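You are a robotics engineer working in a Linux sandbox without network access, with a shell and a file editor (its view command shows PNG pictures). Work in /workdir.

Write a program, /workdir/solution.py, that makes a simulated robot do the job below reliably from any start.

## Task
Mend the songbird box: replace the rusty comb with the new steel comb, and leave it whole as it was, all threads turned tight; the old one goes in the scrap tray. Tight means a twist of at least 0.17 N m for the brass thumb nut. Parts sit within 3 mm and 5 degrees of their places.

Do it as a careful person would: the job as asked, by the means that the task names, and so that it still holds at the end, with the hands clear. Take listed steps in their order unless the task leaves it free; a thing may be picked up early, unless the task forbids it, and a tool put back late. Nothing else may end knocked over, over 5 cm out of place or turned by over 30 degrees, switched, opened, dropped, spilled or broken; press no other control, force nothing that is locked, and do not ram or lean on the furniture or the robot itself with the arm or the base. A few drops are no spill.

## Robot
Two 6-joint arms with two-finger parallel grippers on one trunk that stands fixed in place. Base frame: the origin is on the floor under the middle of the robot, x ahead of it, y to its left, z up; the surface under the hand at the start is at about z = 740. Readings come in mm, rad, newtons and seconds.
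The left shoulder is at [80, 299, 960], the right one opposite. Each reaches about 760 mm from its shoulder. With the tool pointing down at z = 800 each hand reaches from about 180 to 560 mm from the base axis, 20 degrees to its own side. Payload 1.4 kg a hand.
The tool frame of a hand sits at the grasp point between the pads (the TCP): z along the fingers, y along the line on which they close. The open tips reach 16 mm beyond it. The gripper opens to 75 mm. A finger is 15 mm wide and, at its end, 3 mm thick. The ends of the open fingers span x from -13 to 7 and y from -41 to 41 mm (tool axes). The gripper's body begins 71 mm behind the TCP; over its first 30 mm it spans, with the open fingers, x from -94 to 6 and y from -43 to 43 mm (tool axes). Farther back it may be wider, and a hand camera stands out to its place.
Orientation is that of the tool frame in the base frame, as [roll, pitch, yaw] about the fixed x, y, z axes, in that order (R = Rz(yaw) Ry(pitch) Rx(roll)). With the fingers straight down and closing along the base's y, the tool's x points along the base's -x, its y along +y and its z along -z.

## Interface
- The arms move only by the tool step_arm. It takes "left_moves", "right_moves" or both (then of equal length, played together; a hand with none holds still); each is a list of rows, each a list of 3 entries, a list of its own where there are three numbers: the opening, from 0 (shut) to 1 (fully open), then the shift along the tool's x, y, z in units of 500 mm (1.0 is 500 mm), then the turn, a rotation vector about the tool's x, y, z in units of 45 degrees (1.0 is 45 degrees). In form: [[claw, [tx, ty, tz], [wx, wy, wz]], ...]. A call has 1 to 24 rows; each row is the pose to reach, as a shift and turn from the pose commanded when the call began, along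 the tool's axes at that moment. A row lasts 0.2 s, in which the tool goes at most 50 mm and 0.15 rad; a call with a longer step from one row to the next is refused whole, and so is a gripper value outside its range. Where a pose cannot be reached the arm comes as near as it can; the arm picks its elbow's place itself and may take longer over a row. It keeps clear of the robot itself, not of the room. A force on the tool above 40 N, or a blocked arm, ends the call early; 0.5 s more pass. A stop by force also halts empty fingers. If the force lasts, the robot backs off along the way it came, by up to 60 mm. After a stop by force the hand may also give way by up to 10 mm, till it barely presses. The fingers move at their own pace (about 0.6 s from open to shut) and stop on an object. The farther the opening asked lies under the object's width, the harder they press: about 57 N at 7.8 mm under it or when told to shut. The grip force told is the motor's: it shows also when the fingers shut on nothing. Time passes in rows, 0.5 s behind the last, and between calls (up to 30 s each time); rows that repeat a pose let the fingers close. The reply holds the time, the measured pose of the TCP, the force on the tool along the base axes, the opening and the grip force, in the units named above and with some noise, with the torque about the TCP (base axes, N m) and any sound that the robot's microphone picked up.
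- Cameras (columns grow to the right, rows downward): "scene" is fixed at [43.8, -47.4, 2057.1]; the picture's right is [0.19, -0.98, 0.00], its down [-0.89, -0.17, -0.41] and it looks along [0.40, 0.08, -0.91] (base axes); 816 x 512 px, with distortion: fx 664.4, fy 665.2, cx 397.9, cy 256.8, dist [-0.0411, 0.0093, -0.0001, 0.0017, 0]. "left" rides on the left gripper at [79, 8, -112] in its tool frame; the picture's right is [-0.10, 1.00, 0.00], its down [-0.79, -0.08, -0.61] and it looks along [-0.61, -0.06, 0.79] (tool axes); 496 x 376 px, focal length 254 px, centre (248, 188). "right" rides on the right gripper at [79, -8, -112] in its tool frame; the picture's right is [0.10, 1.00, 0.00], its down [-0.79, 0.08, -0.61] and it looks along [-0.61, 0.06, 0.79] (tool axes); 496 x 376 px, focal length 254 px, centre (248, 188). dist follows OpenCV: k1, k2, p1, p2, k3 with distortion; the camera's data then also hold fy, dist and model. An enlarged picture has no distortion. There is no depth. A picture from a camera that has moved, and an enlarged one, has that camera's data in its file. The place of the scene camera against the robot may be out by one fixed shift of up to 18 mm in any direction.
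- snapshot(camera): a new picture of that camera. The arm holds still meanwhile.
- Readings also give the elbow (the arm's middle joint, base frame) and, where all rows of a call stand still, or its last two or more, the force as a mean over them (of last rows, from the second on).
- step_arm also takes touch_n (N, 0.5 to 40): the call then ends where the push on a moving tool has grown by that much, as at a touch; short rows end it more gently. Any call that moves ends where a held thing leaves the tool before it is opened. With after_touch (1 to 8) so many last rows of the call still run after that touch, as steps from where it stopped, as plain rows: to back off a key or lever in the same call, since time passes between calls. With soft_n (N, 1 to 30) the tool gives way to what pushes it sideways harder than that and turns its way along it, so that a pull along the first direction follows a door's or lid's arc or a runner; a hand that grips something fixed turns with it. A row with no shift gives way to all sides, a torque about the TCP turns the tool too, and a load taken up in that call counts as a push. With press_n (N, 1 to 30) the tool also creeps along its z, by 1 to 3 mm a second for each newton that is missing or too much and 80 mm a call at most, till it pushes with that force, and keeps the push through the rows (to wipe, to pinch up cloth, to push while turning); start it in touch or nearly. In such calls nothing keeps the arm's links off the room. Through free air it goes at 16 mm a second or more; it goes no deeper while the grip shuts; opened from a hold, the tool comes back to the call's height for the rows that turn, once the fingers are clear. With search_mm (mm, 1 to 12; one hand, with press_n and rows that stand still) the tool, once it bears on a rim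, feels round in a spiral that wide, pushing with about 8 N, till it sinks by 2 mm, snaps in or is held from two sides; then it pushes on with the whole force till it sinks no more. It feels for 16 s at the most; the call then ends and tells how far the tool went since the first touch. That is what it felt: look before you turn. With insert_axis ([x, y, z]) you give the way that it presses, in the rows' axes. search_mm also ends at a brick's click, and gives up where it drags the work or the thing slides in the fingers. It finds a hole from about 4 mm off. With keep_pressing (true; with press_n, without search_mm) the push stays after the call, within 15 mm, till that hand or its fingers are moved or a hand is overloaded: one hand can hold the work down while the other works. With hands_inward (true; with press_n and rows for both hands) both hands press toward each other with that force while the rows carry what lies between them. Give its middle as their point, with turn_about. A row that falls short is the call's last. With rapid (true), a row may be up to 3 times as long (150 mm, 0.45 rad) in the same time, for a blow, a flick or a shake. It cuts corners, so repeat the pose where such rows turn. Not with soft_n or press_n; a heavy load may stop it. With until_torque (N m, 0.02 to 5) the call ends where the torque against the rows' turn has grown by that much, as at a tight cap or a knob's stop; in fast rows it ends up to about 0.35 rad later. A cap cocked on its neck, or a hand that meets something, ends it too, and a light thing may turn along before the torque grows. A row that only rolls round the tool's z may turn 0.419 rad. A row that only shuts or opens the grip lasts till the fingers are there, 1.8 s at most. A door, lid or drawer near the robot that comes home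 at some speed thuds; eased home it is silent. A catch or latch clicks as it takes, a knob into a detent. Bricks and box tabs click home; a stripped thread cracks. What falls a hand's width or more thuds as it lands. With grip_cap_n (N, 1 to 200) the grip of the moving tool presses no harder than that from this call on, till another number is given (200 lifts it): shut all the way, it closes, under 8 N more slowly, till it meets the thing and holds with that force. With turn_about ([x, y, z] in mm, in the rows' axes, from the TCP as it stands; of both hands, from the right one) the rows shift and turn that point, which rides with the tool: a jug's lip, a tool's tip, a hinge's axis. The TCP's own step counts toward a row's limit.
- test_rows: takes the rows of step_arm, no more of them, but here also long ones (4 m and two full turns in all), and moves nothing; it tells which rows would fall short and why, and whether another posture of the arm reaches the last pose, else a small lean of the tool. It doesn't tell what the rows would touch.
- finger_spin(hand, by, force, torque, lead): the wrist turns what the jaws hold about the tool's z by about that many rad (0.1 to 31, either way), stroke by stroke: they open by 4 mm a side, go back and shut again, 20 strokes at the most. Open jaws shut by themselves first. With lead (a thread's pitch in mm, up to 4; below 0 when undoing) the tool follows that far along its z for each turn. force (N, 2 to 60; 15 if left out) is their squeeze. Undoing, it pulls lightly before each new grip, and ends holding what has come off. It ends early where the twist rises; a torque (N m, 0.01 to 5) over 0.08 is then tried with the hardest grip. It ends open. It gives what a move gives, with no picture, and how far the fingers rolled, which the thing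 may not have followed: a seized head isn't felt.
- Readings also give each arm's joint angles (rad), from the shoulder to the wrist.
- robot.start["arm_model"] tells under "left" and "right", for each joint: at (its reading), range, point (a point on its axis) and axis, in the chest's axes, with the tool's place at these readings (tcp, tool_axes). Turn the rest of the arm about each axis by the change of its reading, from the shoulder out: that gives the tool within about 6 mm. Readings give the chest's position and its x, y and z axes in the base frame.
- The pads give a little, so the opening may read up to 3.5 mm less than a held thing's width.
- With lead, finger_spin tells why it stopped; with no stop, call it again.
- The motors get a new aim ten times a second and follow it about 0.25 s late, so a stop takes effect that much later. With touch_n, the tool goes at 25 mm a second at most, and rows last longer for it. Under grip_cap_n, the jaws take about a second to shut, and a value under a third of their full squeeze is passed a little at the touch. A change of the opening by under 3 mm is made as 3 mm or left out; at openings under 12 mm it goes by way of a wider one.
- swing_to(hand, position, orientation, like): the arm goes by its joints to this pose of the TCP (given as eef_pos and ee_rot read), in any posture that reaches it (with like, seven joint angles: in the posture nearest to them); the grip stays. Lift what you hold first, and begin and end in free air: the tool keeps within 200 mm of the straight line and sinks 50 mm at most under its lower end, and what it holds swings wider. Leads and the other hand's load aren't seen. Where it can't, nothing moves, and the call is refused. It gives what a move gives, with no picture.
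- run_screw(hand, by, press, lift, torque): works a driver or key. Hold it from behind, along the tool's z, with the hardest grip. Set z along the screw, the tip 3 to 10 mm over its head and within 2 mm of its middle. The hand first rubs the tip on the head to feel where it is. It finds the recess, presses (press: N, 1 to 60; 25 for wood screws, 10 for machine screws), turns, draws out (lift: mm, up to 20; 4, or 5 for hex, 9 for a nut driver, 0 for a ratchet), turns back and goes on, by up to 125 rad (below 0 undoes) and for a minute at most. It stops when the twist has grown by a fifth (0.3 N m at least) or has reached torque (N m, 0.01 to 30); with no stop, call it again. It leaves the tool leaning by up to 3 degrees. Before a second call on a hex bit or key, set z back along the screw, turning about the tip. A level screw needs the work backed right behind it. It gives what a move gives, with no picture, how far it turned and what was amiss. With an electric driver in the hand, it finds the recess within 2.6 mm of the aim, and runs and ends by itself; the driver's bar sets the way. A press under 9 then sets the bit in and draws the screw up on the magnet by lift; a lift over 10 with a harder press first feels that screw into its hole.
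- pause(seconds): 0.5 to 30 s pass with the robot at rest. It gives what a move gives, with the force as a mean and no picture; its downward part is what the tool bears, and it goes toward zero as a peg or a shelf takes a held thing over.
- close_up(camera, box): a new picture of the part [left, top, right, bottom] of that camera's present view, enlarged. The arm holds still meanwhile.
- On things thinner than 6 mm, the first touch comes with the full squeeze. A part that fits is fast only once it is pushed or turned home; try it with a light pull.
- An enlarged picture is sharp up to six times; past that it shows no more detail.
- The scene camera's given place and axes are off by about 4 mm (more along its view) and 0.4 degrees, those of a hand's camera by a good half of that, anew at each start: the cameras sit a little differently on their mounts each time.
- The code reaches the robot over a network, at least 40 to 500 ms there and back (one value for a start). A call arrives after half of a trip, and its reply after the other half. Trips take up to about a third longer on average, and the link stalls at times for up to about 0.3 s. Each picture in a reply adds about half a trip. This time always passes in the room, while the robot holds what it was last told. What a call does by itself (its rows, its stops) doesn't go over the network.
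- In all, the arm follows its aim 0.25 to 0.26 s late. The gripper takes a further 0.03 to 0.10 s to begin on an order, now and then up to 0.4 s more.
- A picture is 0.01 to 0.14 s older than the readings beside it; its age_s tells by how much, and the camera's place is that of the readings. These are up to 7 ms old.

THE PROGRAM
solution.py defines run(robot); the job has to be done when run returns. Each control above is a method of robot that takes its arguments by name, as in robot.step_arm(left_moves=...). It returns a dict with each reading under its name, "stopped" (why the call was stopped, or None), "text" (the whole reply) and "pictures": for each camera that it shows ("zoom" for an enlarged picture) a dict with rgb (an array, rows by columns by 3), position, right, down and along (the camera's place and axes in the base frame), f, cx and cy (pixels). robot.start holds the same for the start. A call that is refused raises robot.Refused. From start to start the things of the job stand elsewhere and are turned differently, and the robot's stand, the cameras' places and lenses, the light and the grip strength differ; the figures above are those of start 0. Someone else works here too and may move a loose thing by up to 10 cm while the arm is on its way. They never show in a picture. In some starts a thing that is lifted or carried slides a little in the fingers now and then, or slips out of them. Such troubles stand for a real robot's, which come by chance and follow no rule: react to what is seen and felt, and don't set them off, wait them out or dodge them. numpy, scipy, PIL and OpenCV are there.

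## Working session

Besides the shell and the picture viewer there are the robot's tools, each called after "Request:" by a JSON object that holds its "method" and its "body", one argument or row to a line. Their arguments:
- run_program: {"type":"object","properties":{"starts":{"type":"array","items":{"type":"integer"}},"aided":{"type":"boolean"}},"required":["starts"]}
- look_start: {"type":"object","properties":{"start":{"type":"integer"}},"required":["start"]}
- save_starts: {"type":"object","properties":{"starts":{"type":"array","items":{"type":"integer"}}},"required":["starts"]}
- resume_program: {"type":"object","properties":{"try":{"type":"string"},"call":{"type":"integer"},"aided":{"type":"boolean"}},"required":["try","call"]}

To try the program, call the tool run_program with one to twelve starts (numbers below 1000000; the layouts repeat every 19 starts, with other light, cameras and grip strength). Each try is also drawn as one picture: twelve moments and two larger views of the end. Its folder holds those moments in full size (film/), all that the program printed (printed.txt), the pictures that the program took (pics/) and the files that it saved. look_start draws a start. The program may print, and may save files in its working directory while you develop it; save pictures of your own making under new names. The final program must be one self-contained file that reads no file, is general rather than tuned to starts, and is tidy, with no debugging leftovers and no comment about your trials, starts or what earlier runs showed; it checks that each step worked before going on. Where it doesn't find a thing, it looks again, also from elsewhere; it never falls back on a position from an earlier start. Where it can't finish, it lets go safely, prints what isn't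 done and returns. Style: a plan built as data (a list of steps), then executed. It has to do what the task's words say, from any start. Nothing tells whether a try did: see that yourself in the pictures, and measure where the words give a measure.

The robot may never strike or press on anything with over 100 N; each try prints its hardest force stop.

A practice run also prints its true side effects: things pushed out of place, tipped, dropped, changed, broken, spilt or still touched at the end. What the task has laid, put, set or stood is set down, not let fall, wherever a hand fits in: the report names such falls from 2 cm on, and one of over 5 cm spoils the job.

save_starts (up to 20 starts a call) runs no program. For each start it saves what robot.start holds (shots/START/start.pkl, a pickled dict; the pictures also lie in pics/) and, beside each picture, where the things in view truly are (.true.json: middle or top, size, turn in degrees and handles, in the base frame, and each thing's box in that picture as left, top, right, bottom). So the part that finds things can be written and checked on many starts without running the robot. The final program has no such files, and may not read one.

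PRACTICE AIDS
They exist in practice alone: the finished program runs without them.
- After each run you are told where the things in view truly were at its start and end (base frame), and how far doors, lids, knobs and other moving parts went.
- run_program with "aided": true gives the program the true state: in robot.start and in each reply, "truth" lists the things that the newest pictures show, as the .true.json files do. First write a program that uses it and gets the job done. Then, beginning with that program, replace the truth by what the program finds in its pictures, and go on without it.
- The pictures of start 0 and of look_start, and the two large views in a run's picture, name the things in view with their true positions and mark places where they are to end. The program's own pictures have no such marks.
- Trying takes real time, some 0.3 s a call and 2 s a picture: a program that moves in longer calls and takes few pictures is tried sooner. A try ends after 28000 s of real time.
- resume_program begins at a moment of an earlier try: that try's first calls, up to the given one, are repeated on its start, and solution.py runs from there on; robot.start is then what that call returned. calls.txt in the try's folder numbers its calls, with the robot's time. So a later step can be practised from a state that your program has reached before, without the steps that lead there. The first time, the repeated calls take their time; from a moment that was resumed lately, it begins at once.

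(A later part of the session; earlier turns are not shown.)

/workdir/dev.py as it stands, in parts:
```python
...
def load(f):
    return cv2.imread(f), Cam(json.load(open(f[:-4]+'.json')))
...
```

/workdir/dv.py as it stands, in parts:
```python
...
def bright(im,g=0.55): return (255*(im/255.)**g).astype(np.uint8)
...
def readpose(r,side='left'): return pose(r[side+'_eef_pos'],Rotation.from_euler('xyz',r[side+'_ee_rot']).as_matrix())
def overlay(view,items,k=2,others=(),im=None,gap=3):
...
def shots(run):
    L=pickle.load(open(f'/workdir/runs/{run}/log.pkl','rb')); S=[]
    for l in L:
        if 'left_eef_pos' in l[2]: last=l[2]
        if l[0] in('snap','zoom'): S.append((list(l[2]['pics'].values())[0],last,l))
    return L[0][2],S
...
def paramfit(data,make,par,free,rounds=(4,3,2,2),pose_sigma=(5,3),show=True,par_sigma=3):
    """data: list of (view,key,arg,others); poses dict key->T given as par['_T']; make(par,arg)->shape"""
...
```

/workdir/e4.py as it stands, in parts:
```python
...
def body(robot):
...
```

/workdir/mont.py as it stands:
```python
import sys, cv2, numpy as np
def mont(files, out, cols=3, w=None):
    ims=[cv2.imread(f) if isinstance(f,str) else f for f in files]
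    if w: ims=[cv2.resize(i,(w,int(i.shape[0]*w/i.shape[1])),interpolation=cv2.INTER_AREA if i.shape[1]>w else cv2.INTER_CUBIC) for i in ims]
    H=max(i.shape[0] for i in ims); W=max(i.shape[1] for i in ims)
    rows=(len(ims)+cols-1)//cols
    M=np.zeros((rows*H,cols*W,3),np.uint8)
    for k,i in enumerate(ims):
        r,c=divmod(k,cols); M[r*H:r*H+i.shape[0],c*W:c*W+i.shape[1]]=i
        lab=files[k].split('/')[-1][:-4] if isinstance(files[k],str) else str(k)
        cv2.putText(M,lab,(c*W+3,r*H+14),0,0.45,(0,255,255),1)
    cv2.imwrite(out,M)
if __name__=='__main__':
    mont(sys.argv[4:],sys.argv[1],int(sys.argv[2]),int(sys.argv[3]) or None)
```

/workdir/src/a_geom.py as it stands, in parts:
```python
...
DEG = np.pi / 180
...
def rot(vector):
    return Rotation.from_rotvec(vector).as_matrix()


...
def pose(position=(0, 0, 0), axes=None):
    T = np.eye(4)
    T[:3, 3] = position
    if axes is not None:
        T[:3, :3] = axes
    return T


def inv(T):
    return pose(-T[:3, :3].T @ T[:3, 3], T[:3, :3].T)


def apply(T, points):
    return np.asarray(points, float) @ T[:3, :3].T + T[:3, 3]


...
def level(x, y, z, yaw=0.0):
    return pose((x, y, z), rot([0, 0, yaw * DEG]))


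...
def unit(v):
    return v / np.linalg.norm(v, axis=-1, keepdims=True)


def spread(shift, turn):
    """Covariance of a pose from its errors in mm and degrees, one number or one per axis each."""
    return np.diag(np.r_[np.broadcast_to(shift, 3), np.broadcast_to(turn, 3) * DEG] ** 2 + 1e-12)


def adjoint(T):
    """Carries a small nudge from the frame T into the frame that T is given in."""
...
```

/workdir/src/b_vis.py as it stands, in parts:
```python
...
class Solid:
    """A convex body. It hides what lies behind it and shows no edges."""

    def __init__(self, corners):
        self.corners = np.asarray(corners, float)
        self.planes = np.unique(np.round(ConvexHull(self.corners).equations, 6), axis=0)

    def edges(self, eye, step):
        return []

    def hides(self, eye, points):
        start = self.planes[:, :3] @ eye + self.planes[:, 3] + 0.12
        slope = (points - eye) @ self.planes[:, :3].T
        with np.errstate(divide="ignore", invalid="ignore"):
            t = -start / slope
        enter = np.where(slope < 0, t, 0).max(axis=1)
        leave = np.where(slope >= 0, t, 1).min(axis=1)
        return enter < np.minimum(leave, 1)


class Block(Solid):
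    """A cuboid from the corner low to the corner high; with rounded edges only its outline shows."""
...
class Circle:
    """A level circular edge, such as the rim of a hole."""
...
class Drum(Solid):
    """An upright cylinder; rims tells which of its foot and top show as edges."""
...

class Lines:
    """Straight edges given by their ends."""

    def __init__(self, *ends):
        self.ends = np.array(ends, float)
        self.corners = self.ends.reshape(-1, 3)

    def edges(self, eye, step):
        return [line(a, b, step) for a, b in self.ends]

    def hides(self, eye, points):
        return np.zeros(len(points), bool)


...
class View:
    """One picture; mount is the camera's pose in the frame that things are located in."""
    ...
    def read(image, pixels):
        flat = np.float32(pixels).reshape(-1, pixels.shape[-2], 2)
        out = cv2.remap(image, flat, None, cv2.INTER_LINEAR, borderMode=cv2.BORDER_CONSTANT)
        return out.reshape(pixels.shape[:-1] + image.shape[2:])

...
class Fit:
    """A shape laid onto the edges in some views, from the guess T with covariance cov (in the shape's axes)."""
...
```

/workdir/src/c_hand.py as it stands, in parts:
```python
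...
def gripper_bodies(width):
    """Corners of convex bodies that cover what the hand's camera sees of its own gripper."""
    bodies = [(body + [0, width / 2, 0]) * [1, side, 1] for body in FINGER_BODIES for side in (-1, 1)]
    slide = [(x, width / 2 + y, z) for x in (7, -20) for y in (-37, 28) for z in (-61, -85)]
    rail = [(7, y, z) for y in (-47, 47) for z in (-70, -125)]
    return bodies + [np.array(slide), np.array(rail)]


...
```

View /workdir/v/a.png

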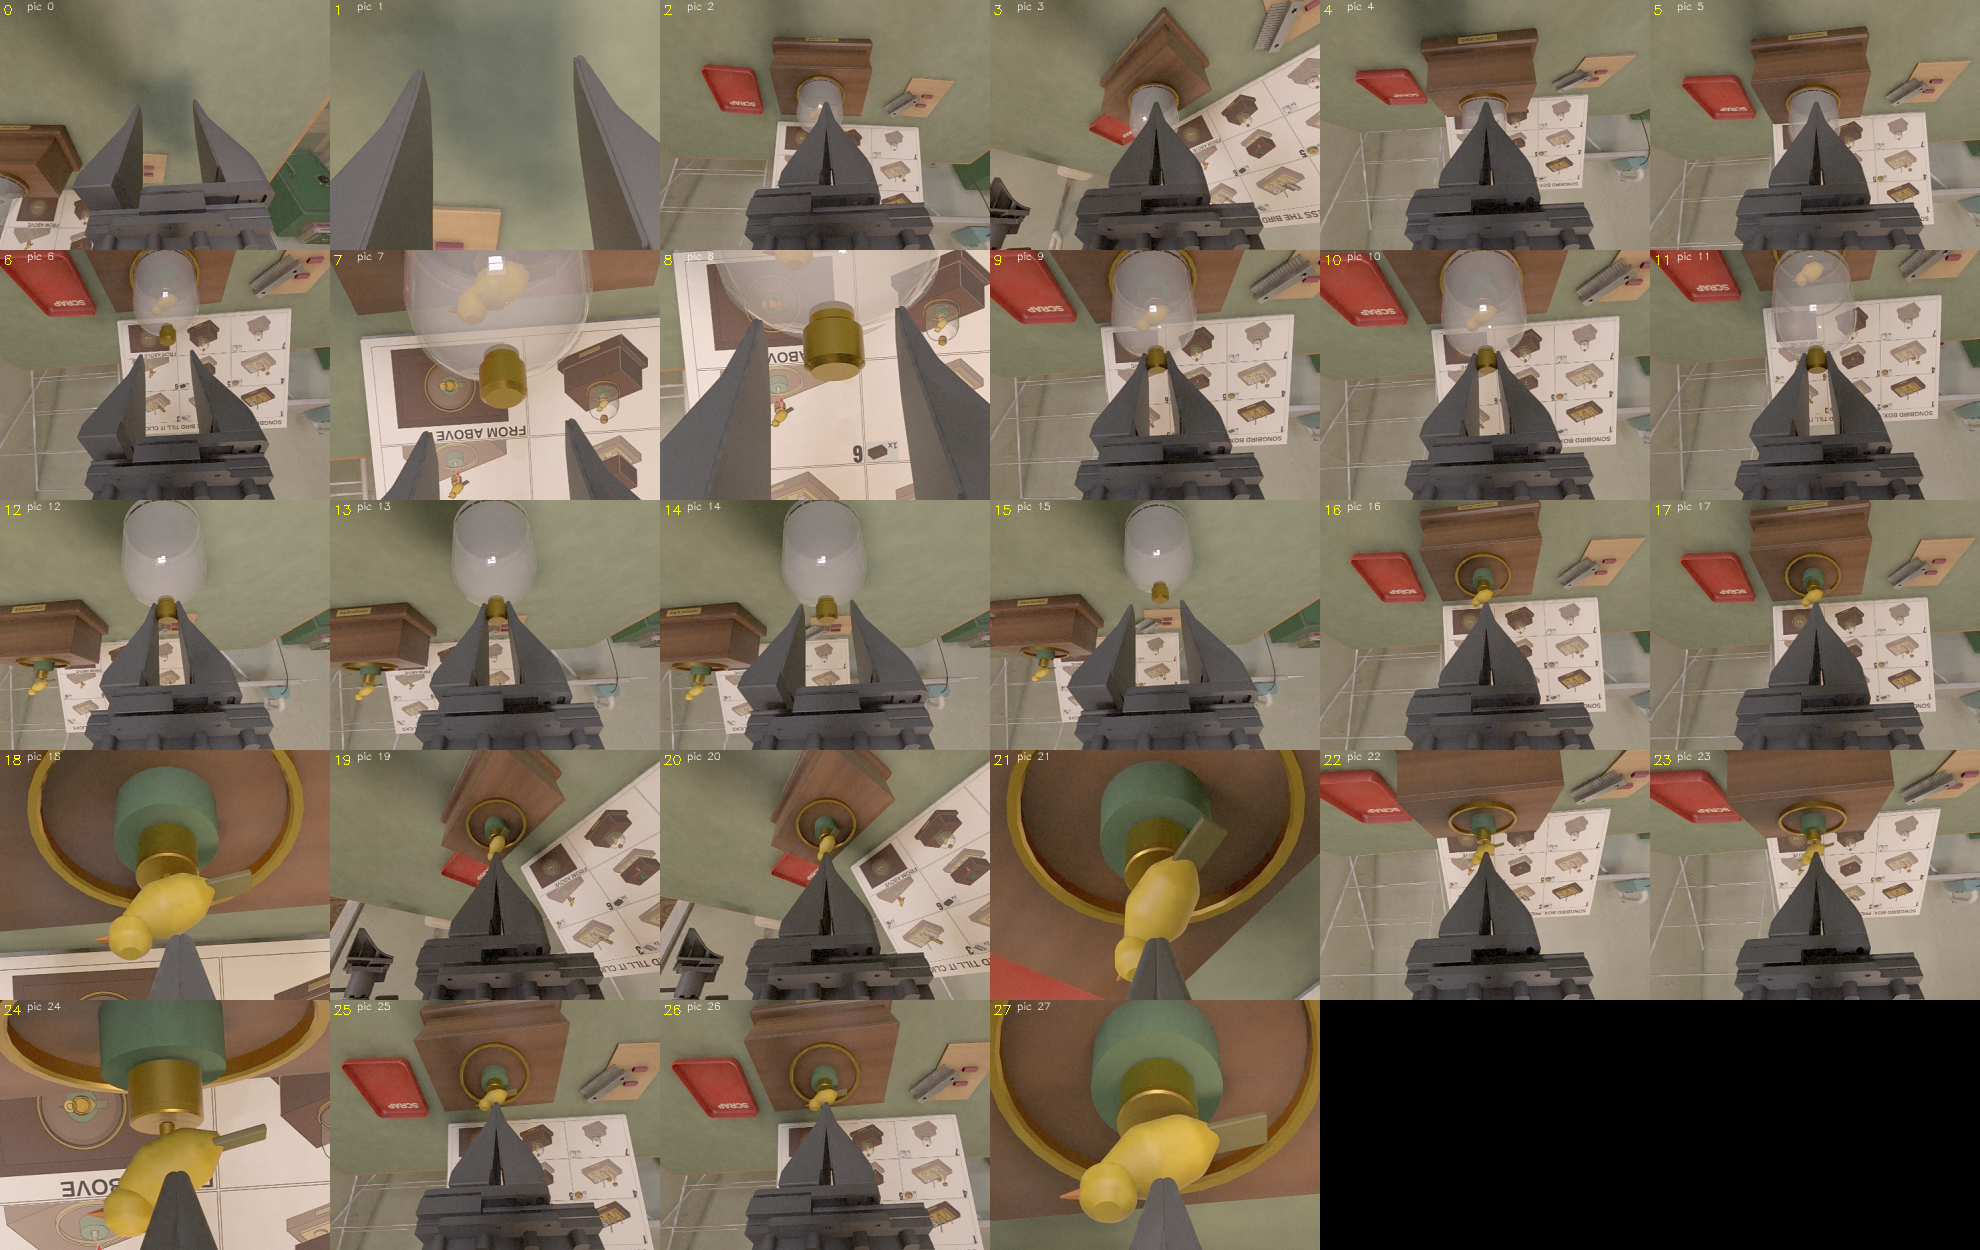

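```bash
cd /workdir && python - <<'EOF'
s=open('src/b_vis.py').read()
s=s.replace('''class Lines:''','''class Ball(Solid):
    """A ball of radius 1 round the origin."""

    def __init__(self):
        super().__init__(unit(np.array([w for w in np.ndindex(3, 3, 3) if w != (1, 1, 1)]) - 1.0))

    def edges(self, eye, step):
        near = 1 / np.linalg.norm(eye)
        points, along = Circle(0, 0, near, np.sqrt(1 - near ** 2)).edges(eye, step)[0]
        axes = Rotation.align_vectors([eye], [[0, 0, 1]])[0].as_matrix()
        return [(points @ axes.T, along @ axes.T)]


class Placed:
    """A piece of a shape, stretched by scale and then put at T."""

    def __init__(self, piece, T, scale=(1, 1, 1)):
        self.piece, self.map, self.scale = piece, T @ np.diag([*scale, 1.0]), np.mean(scale)
        self.back = np.linalg.inv(self.map)
        self.corners = apply(self.map, piece.corners)

    def edges(self, eye, step):
        return [(apply(self.map, points), unit(along @ self.map[:3, :3].T))
                for points, along in self.piece.edges(apply(self.back, eye), step / self.scale)]

    def hides(self, eye, points):
        return self.piece.hides(apply(self.back, eye), apply(self.back, points))


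class Lines:''')
s=s.replace("self.planes[:, 3] + 0.12","self.planes[:, 3] + self.skin").replace('''    """A convex body. It hides what lies behind it and shows no edges."""
''','''    """A convex body. It hides what lies behind it and shows no edges."""

    skin = 0.12
''').replace('''    """A ball of radius 1 round the origin."""
''','''    """A ball of radius 1 round the origin."""

    skin = 0.0
''')
open('src/b_vis.py','w').write(s)
EOF
cat > birdfit.py <<'EOF'
from dv import *
st,S=shots('006_start0')
M=pickle.load(open('runs/008_start0/state.pkl','rb'))['mount']
BASE=[Block((-64,-93,0),(64,93,26),5)]
COVER=[Block((-53,-82,26),(53,82,94)),Circle(0,0,99,43.3),Circle(0,0,99,39.4),Drum(0,0,94,110,16)]
def bird(p,z=111):
    tx=lambda y,h,a: pose((0,y,z+h),rot([a*0.05,0,0]))
    return [Drum(0,0,z+p['z0'],z+p['z1'],p['r']),Placed(Ball(),tx(p['by'],p['bz'],p['ba']),(p['bw'],p['bl'],p['bh'])),
      Placed(Ball(),tx(p['hy'],p['hz'],0),(p['hr'],)*3),Placed(Block((-p['tw'],-p['tl'],-p['tt']),(p['tw'],p['tl'],p['tt'])),tx(p['ty'],p['tz'],p['ta']))]
def make(p,_=0): return COVER+bird(p)
par=dict(z0=0,z1=13.5,r=9.6,by=0,bz=26,ba=-7,bw=8,bl=13,bh=8,hy=-9,hz=35.5,hr=5.8,tw=4,tl=7,tt=1,ty=18,tz=20,ta=-5,_T={})
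data=[]
for i in (17,20,23,26):
    r=S[i][1]; vs=[View(S[j][0],M,gripper_bodies(0)) for j in(i,i+1)]
    T=inv(readpose(r)@pose((0,0,0),rot([0,0,-6.5*DEG])))@level(530,190,740); A=adjoint(inv(T)@pose((0,0,-100)))
    F=Fit(vs[:1],BASE+COVER,T,A@spread(4,1.5)@A.T); F=Fit(vs,BASE+COVER,F.T,spread(1,0.3)); print(F.share); par['_T'][i]=F.T; data+=[(vs[1],i,0,())]
fr=[k for k in par if k!='_T']
paramfit(data,make,par,fr,rounds=(24,16,12,8,6,4,3),pose_sigma=(0.2,0.05))
mont([overlay(v,[(make(par),par['_T'][k])],k=2) for v,k,_,_ in data],'v/a.png',2,700)
EOF
python birdfit.py
```

```text
0.5807492836087055
0.5440742937752123
0.580233241585789
0.5705881280431339
share 0.54 z0=-0.06(0.06) z1=12.50(0.04) r=9.52(0.02) by=0.49(0.07) bz=24.88(0.10) ba=-9.49(0.30) bw=8.60(0.08) bl=13.78(0.12) bh=8.33(0.09) hy=-11.04(0.06) hz=35.20(0.06) hr=6.60(0.04) tw=3.73(0.04) tl=5.64(0.04) tt=1.01(0.04) ty=19.24(0.04) tz=18.39(0.04) ta=-4.29(0.19)
```

View /workdir/v/a.png

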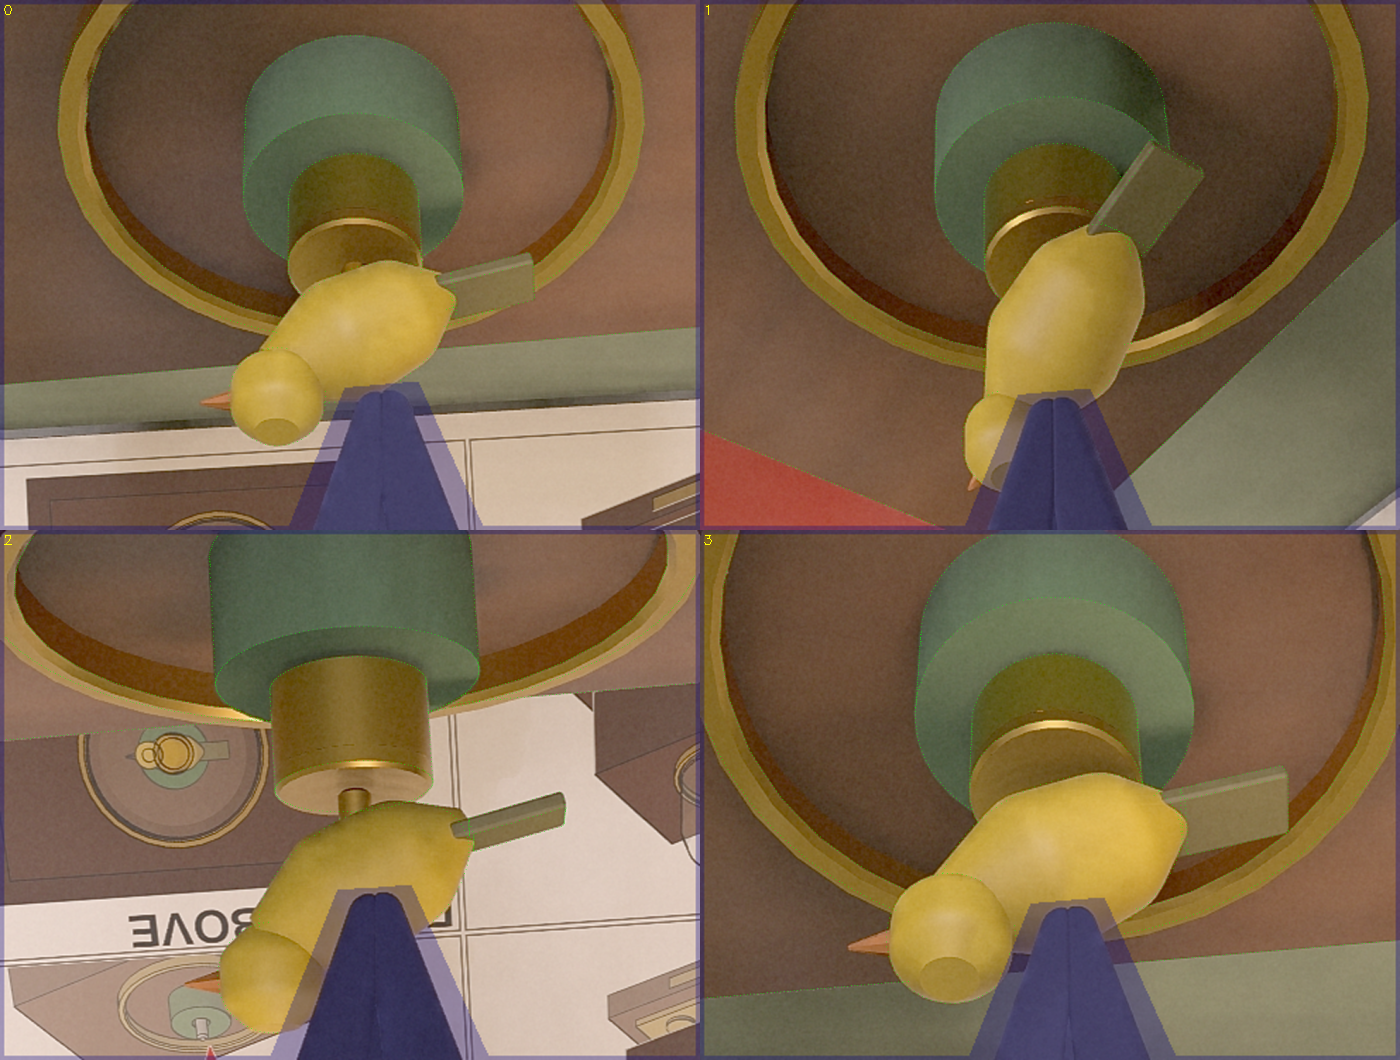

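```bash
cd /workdir
python - <<'EOF'
from dv import *
st,S=shots('010_start0')
ims=[cv2.resize(bright(S[i][0]['rgb'][:,:,::-1]),None,fx=2,fy=2,interpolation=cv2.INTER_CUBIC) for i in (7,8,12,15)]
mont(ims,'v/a.png',2,800)
EOF
```

```text
(no output)
```

View /workdir/v/a.png

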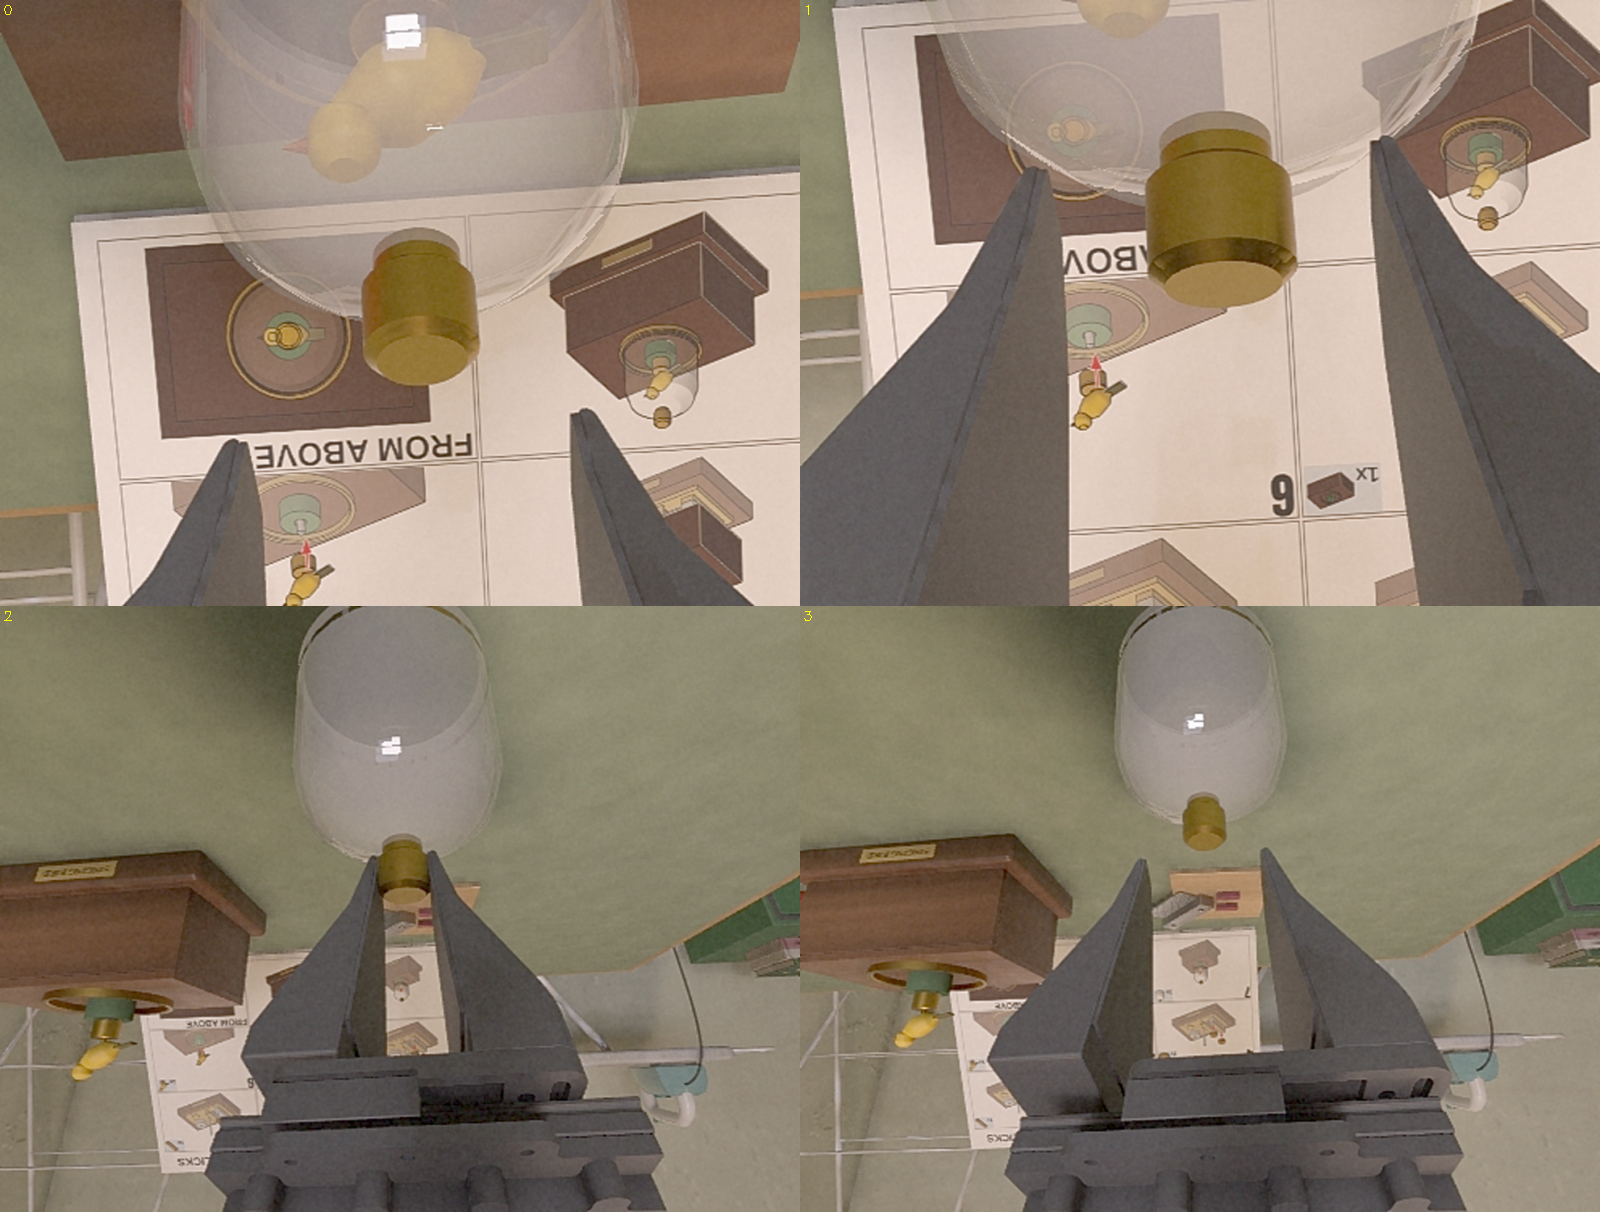

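```bash
cd /workdir && cat > domefit.py <<'EOF'
from dv import *
st,S=shots('010_start0')
M=pickle.load(open('runs/008_start0/state.pkl','rb'))['mount']
BASE=[Block((-64,-93,0),(64,93,26),5)]
COVER=[Block((-53,-82,26),(53,82,94)),Circle(0,0,99,43.3)]
def dome(p,z=94):
    return [Drum(0,0,z+p['k0'],z+p['k1'],p['kr']),Circle(0,0,z+p['t'],p['tr']),Lines(*[])if 0 else Circle(0,0,z+p['f'],p['fr']),Circle(0,0,z+p['g'],p['gr']),Sides(z,z+60,p['r'])]
class Sides(Drum):
    def __init__(s,a,b,r): super().__init__(0,0,a,b,r,rims=(False,False))
    def hides(s,eye,points): return np.zeros(len(points),bool)
def make(p,on): return (BASE+COVER if on else [])+dome(p)
par=dict(k0=84,k1=94,kr=9,t=96,tr=7,f=0,fr=38,g=3,gr=38,r=38,_T={})
data=[]
def V(j): return View(S[j][0],M,gripper_bodies(S[j][1]['left_gripper_width']))
r=S[6][1]; T=inv(readpose(r)@pose((0,0,0),rot([0,0,-6.5*DEG])))@level(530,190,740); A=adjoint(inv(T)@pose((0,0,-100)))
F=Fit([V(6)],BASE+COVER+dome(par)[:2],T,A@spread(4,1.5)@A.T); F=Fit([V(6),V(7)],BASE+COVER+dome(par)[:2],F.T,spread(1,0.3)); print(F.share)
par['_T'][6]=F.T; data+=[(V(6),6,1,()),(V(7),6,1,())]
T9=inv(readpose(S[9][1]))@readpose(r)@F.T
for j,ref in ((8,8),(9,9),(12,9),(14,9),(15,15)):
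    T=inv(readpose(S[ref][1]))@readpose(r)@F.T if ref!=15 else inv(readpose(S[15][1]))@readpose(S[14][1])@par['_T'][14]
    A=adjoint(pose((0,0,180)))
    G=Fit([V(j)],make(par,j<10),T,A@spread(2,(2,2,0.3))@A.T); print(j,G.share); par['_T'][j]=G.T; data.append((V(j),j,j<10,()))
fr=[k for k in par if k not in('_T','t')]
paramfit(data,make,par,fr,rounds=(6,4,3,2),pose_sigma=(1,0.4),par_sigma=1.5)
mont([overlay(v,[(make(par,a),par['_T'][k])],k=3)[:700,350:1150] for v,k,a,_ in data[:1]+data[3:]]+[overlay(v,[(make(par,a),par['_T'][k])],k=3)[100:800,350:1150] for v,k,a,_ in data[2:3]],'v/a.png',3,600)
EOF
python domefit.py
```

```text
0.5873411926301619
8 0.6664191341014402
9 0.47324669762599725
12 0.4985055251530486
14 0.5533967638242179
15 0.5854119046318923
share 0.56 k0=82.94(0.12) k1=93.98(0.09) kr=8.94(0.06) tr=7.03(0.08) f=0.42(0.24) fr=37.95(0.13) g=0.50(0.24) gr=37.91(0.13) r=38.29(0.09)
```

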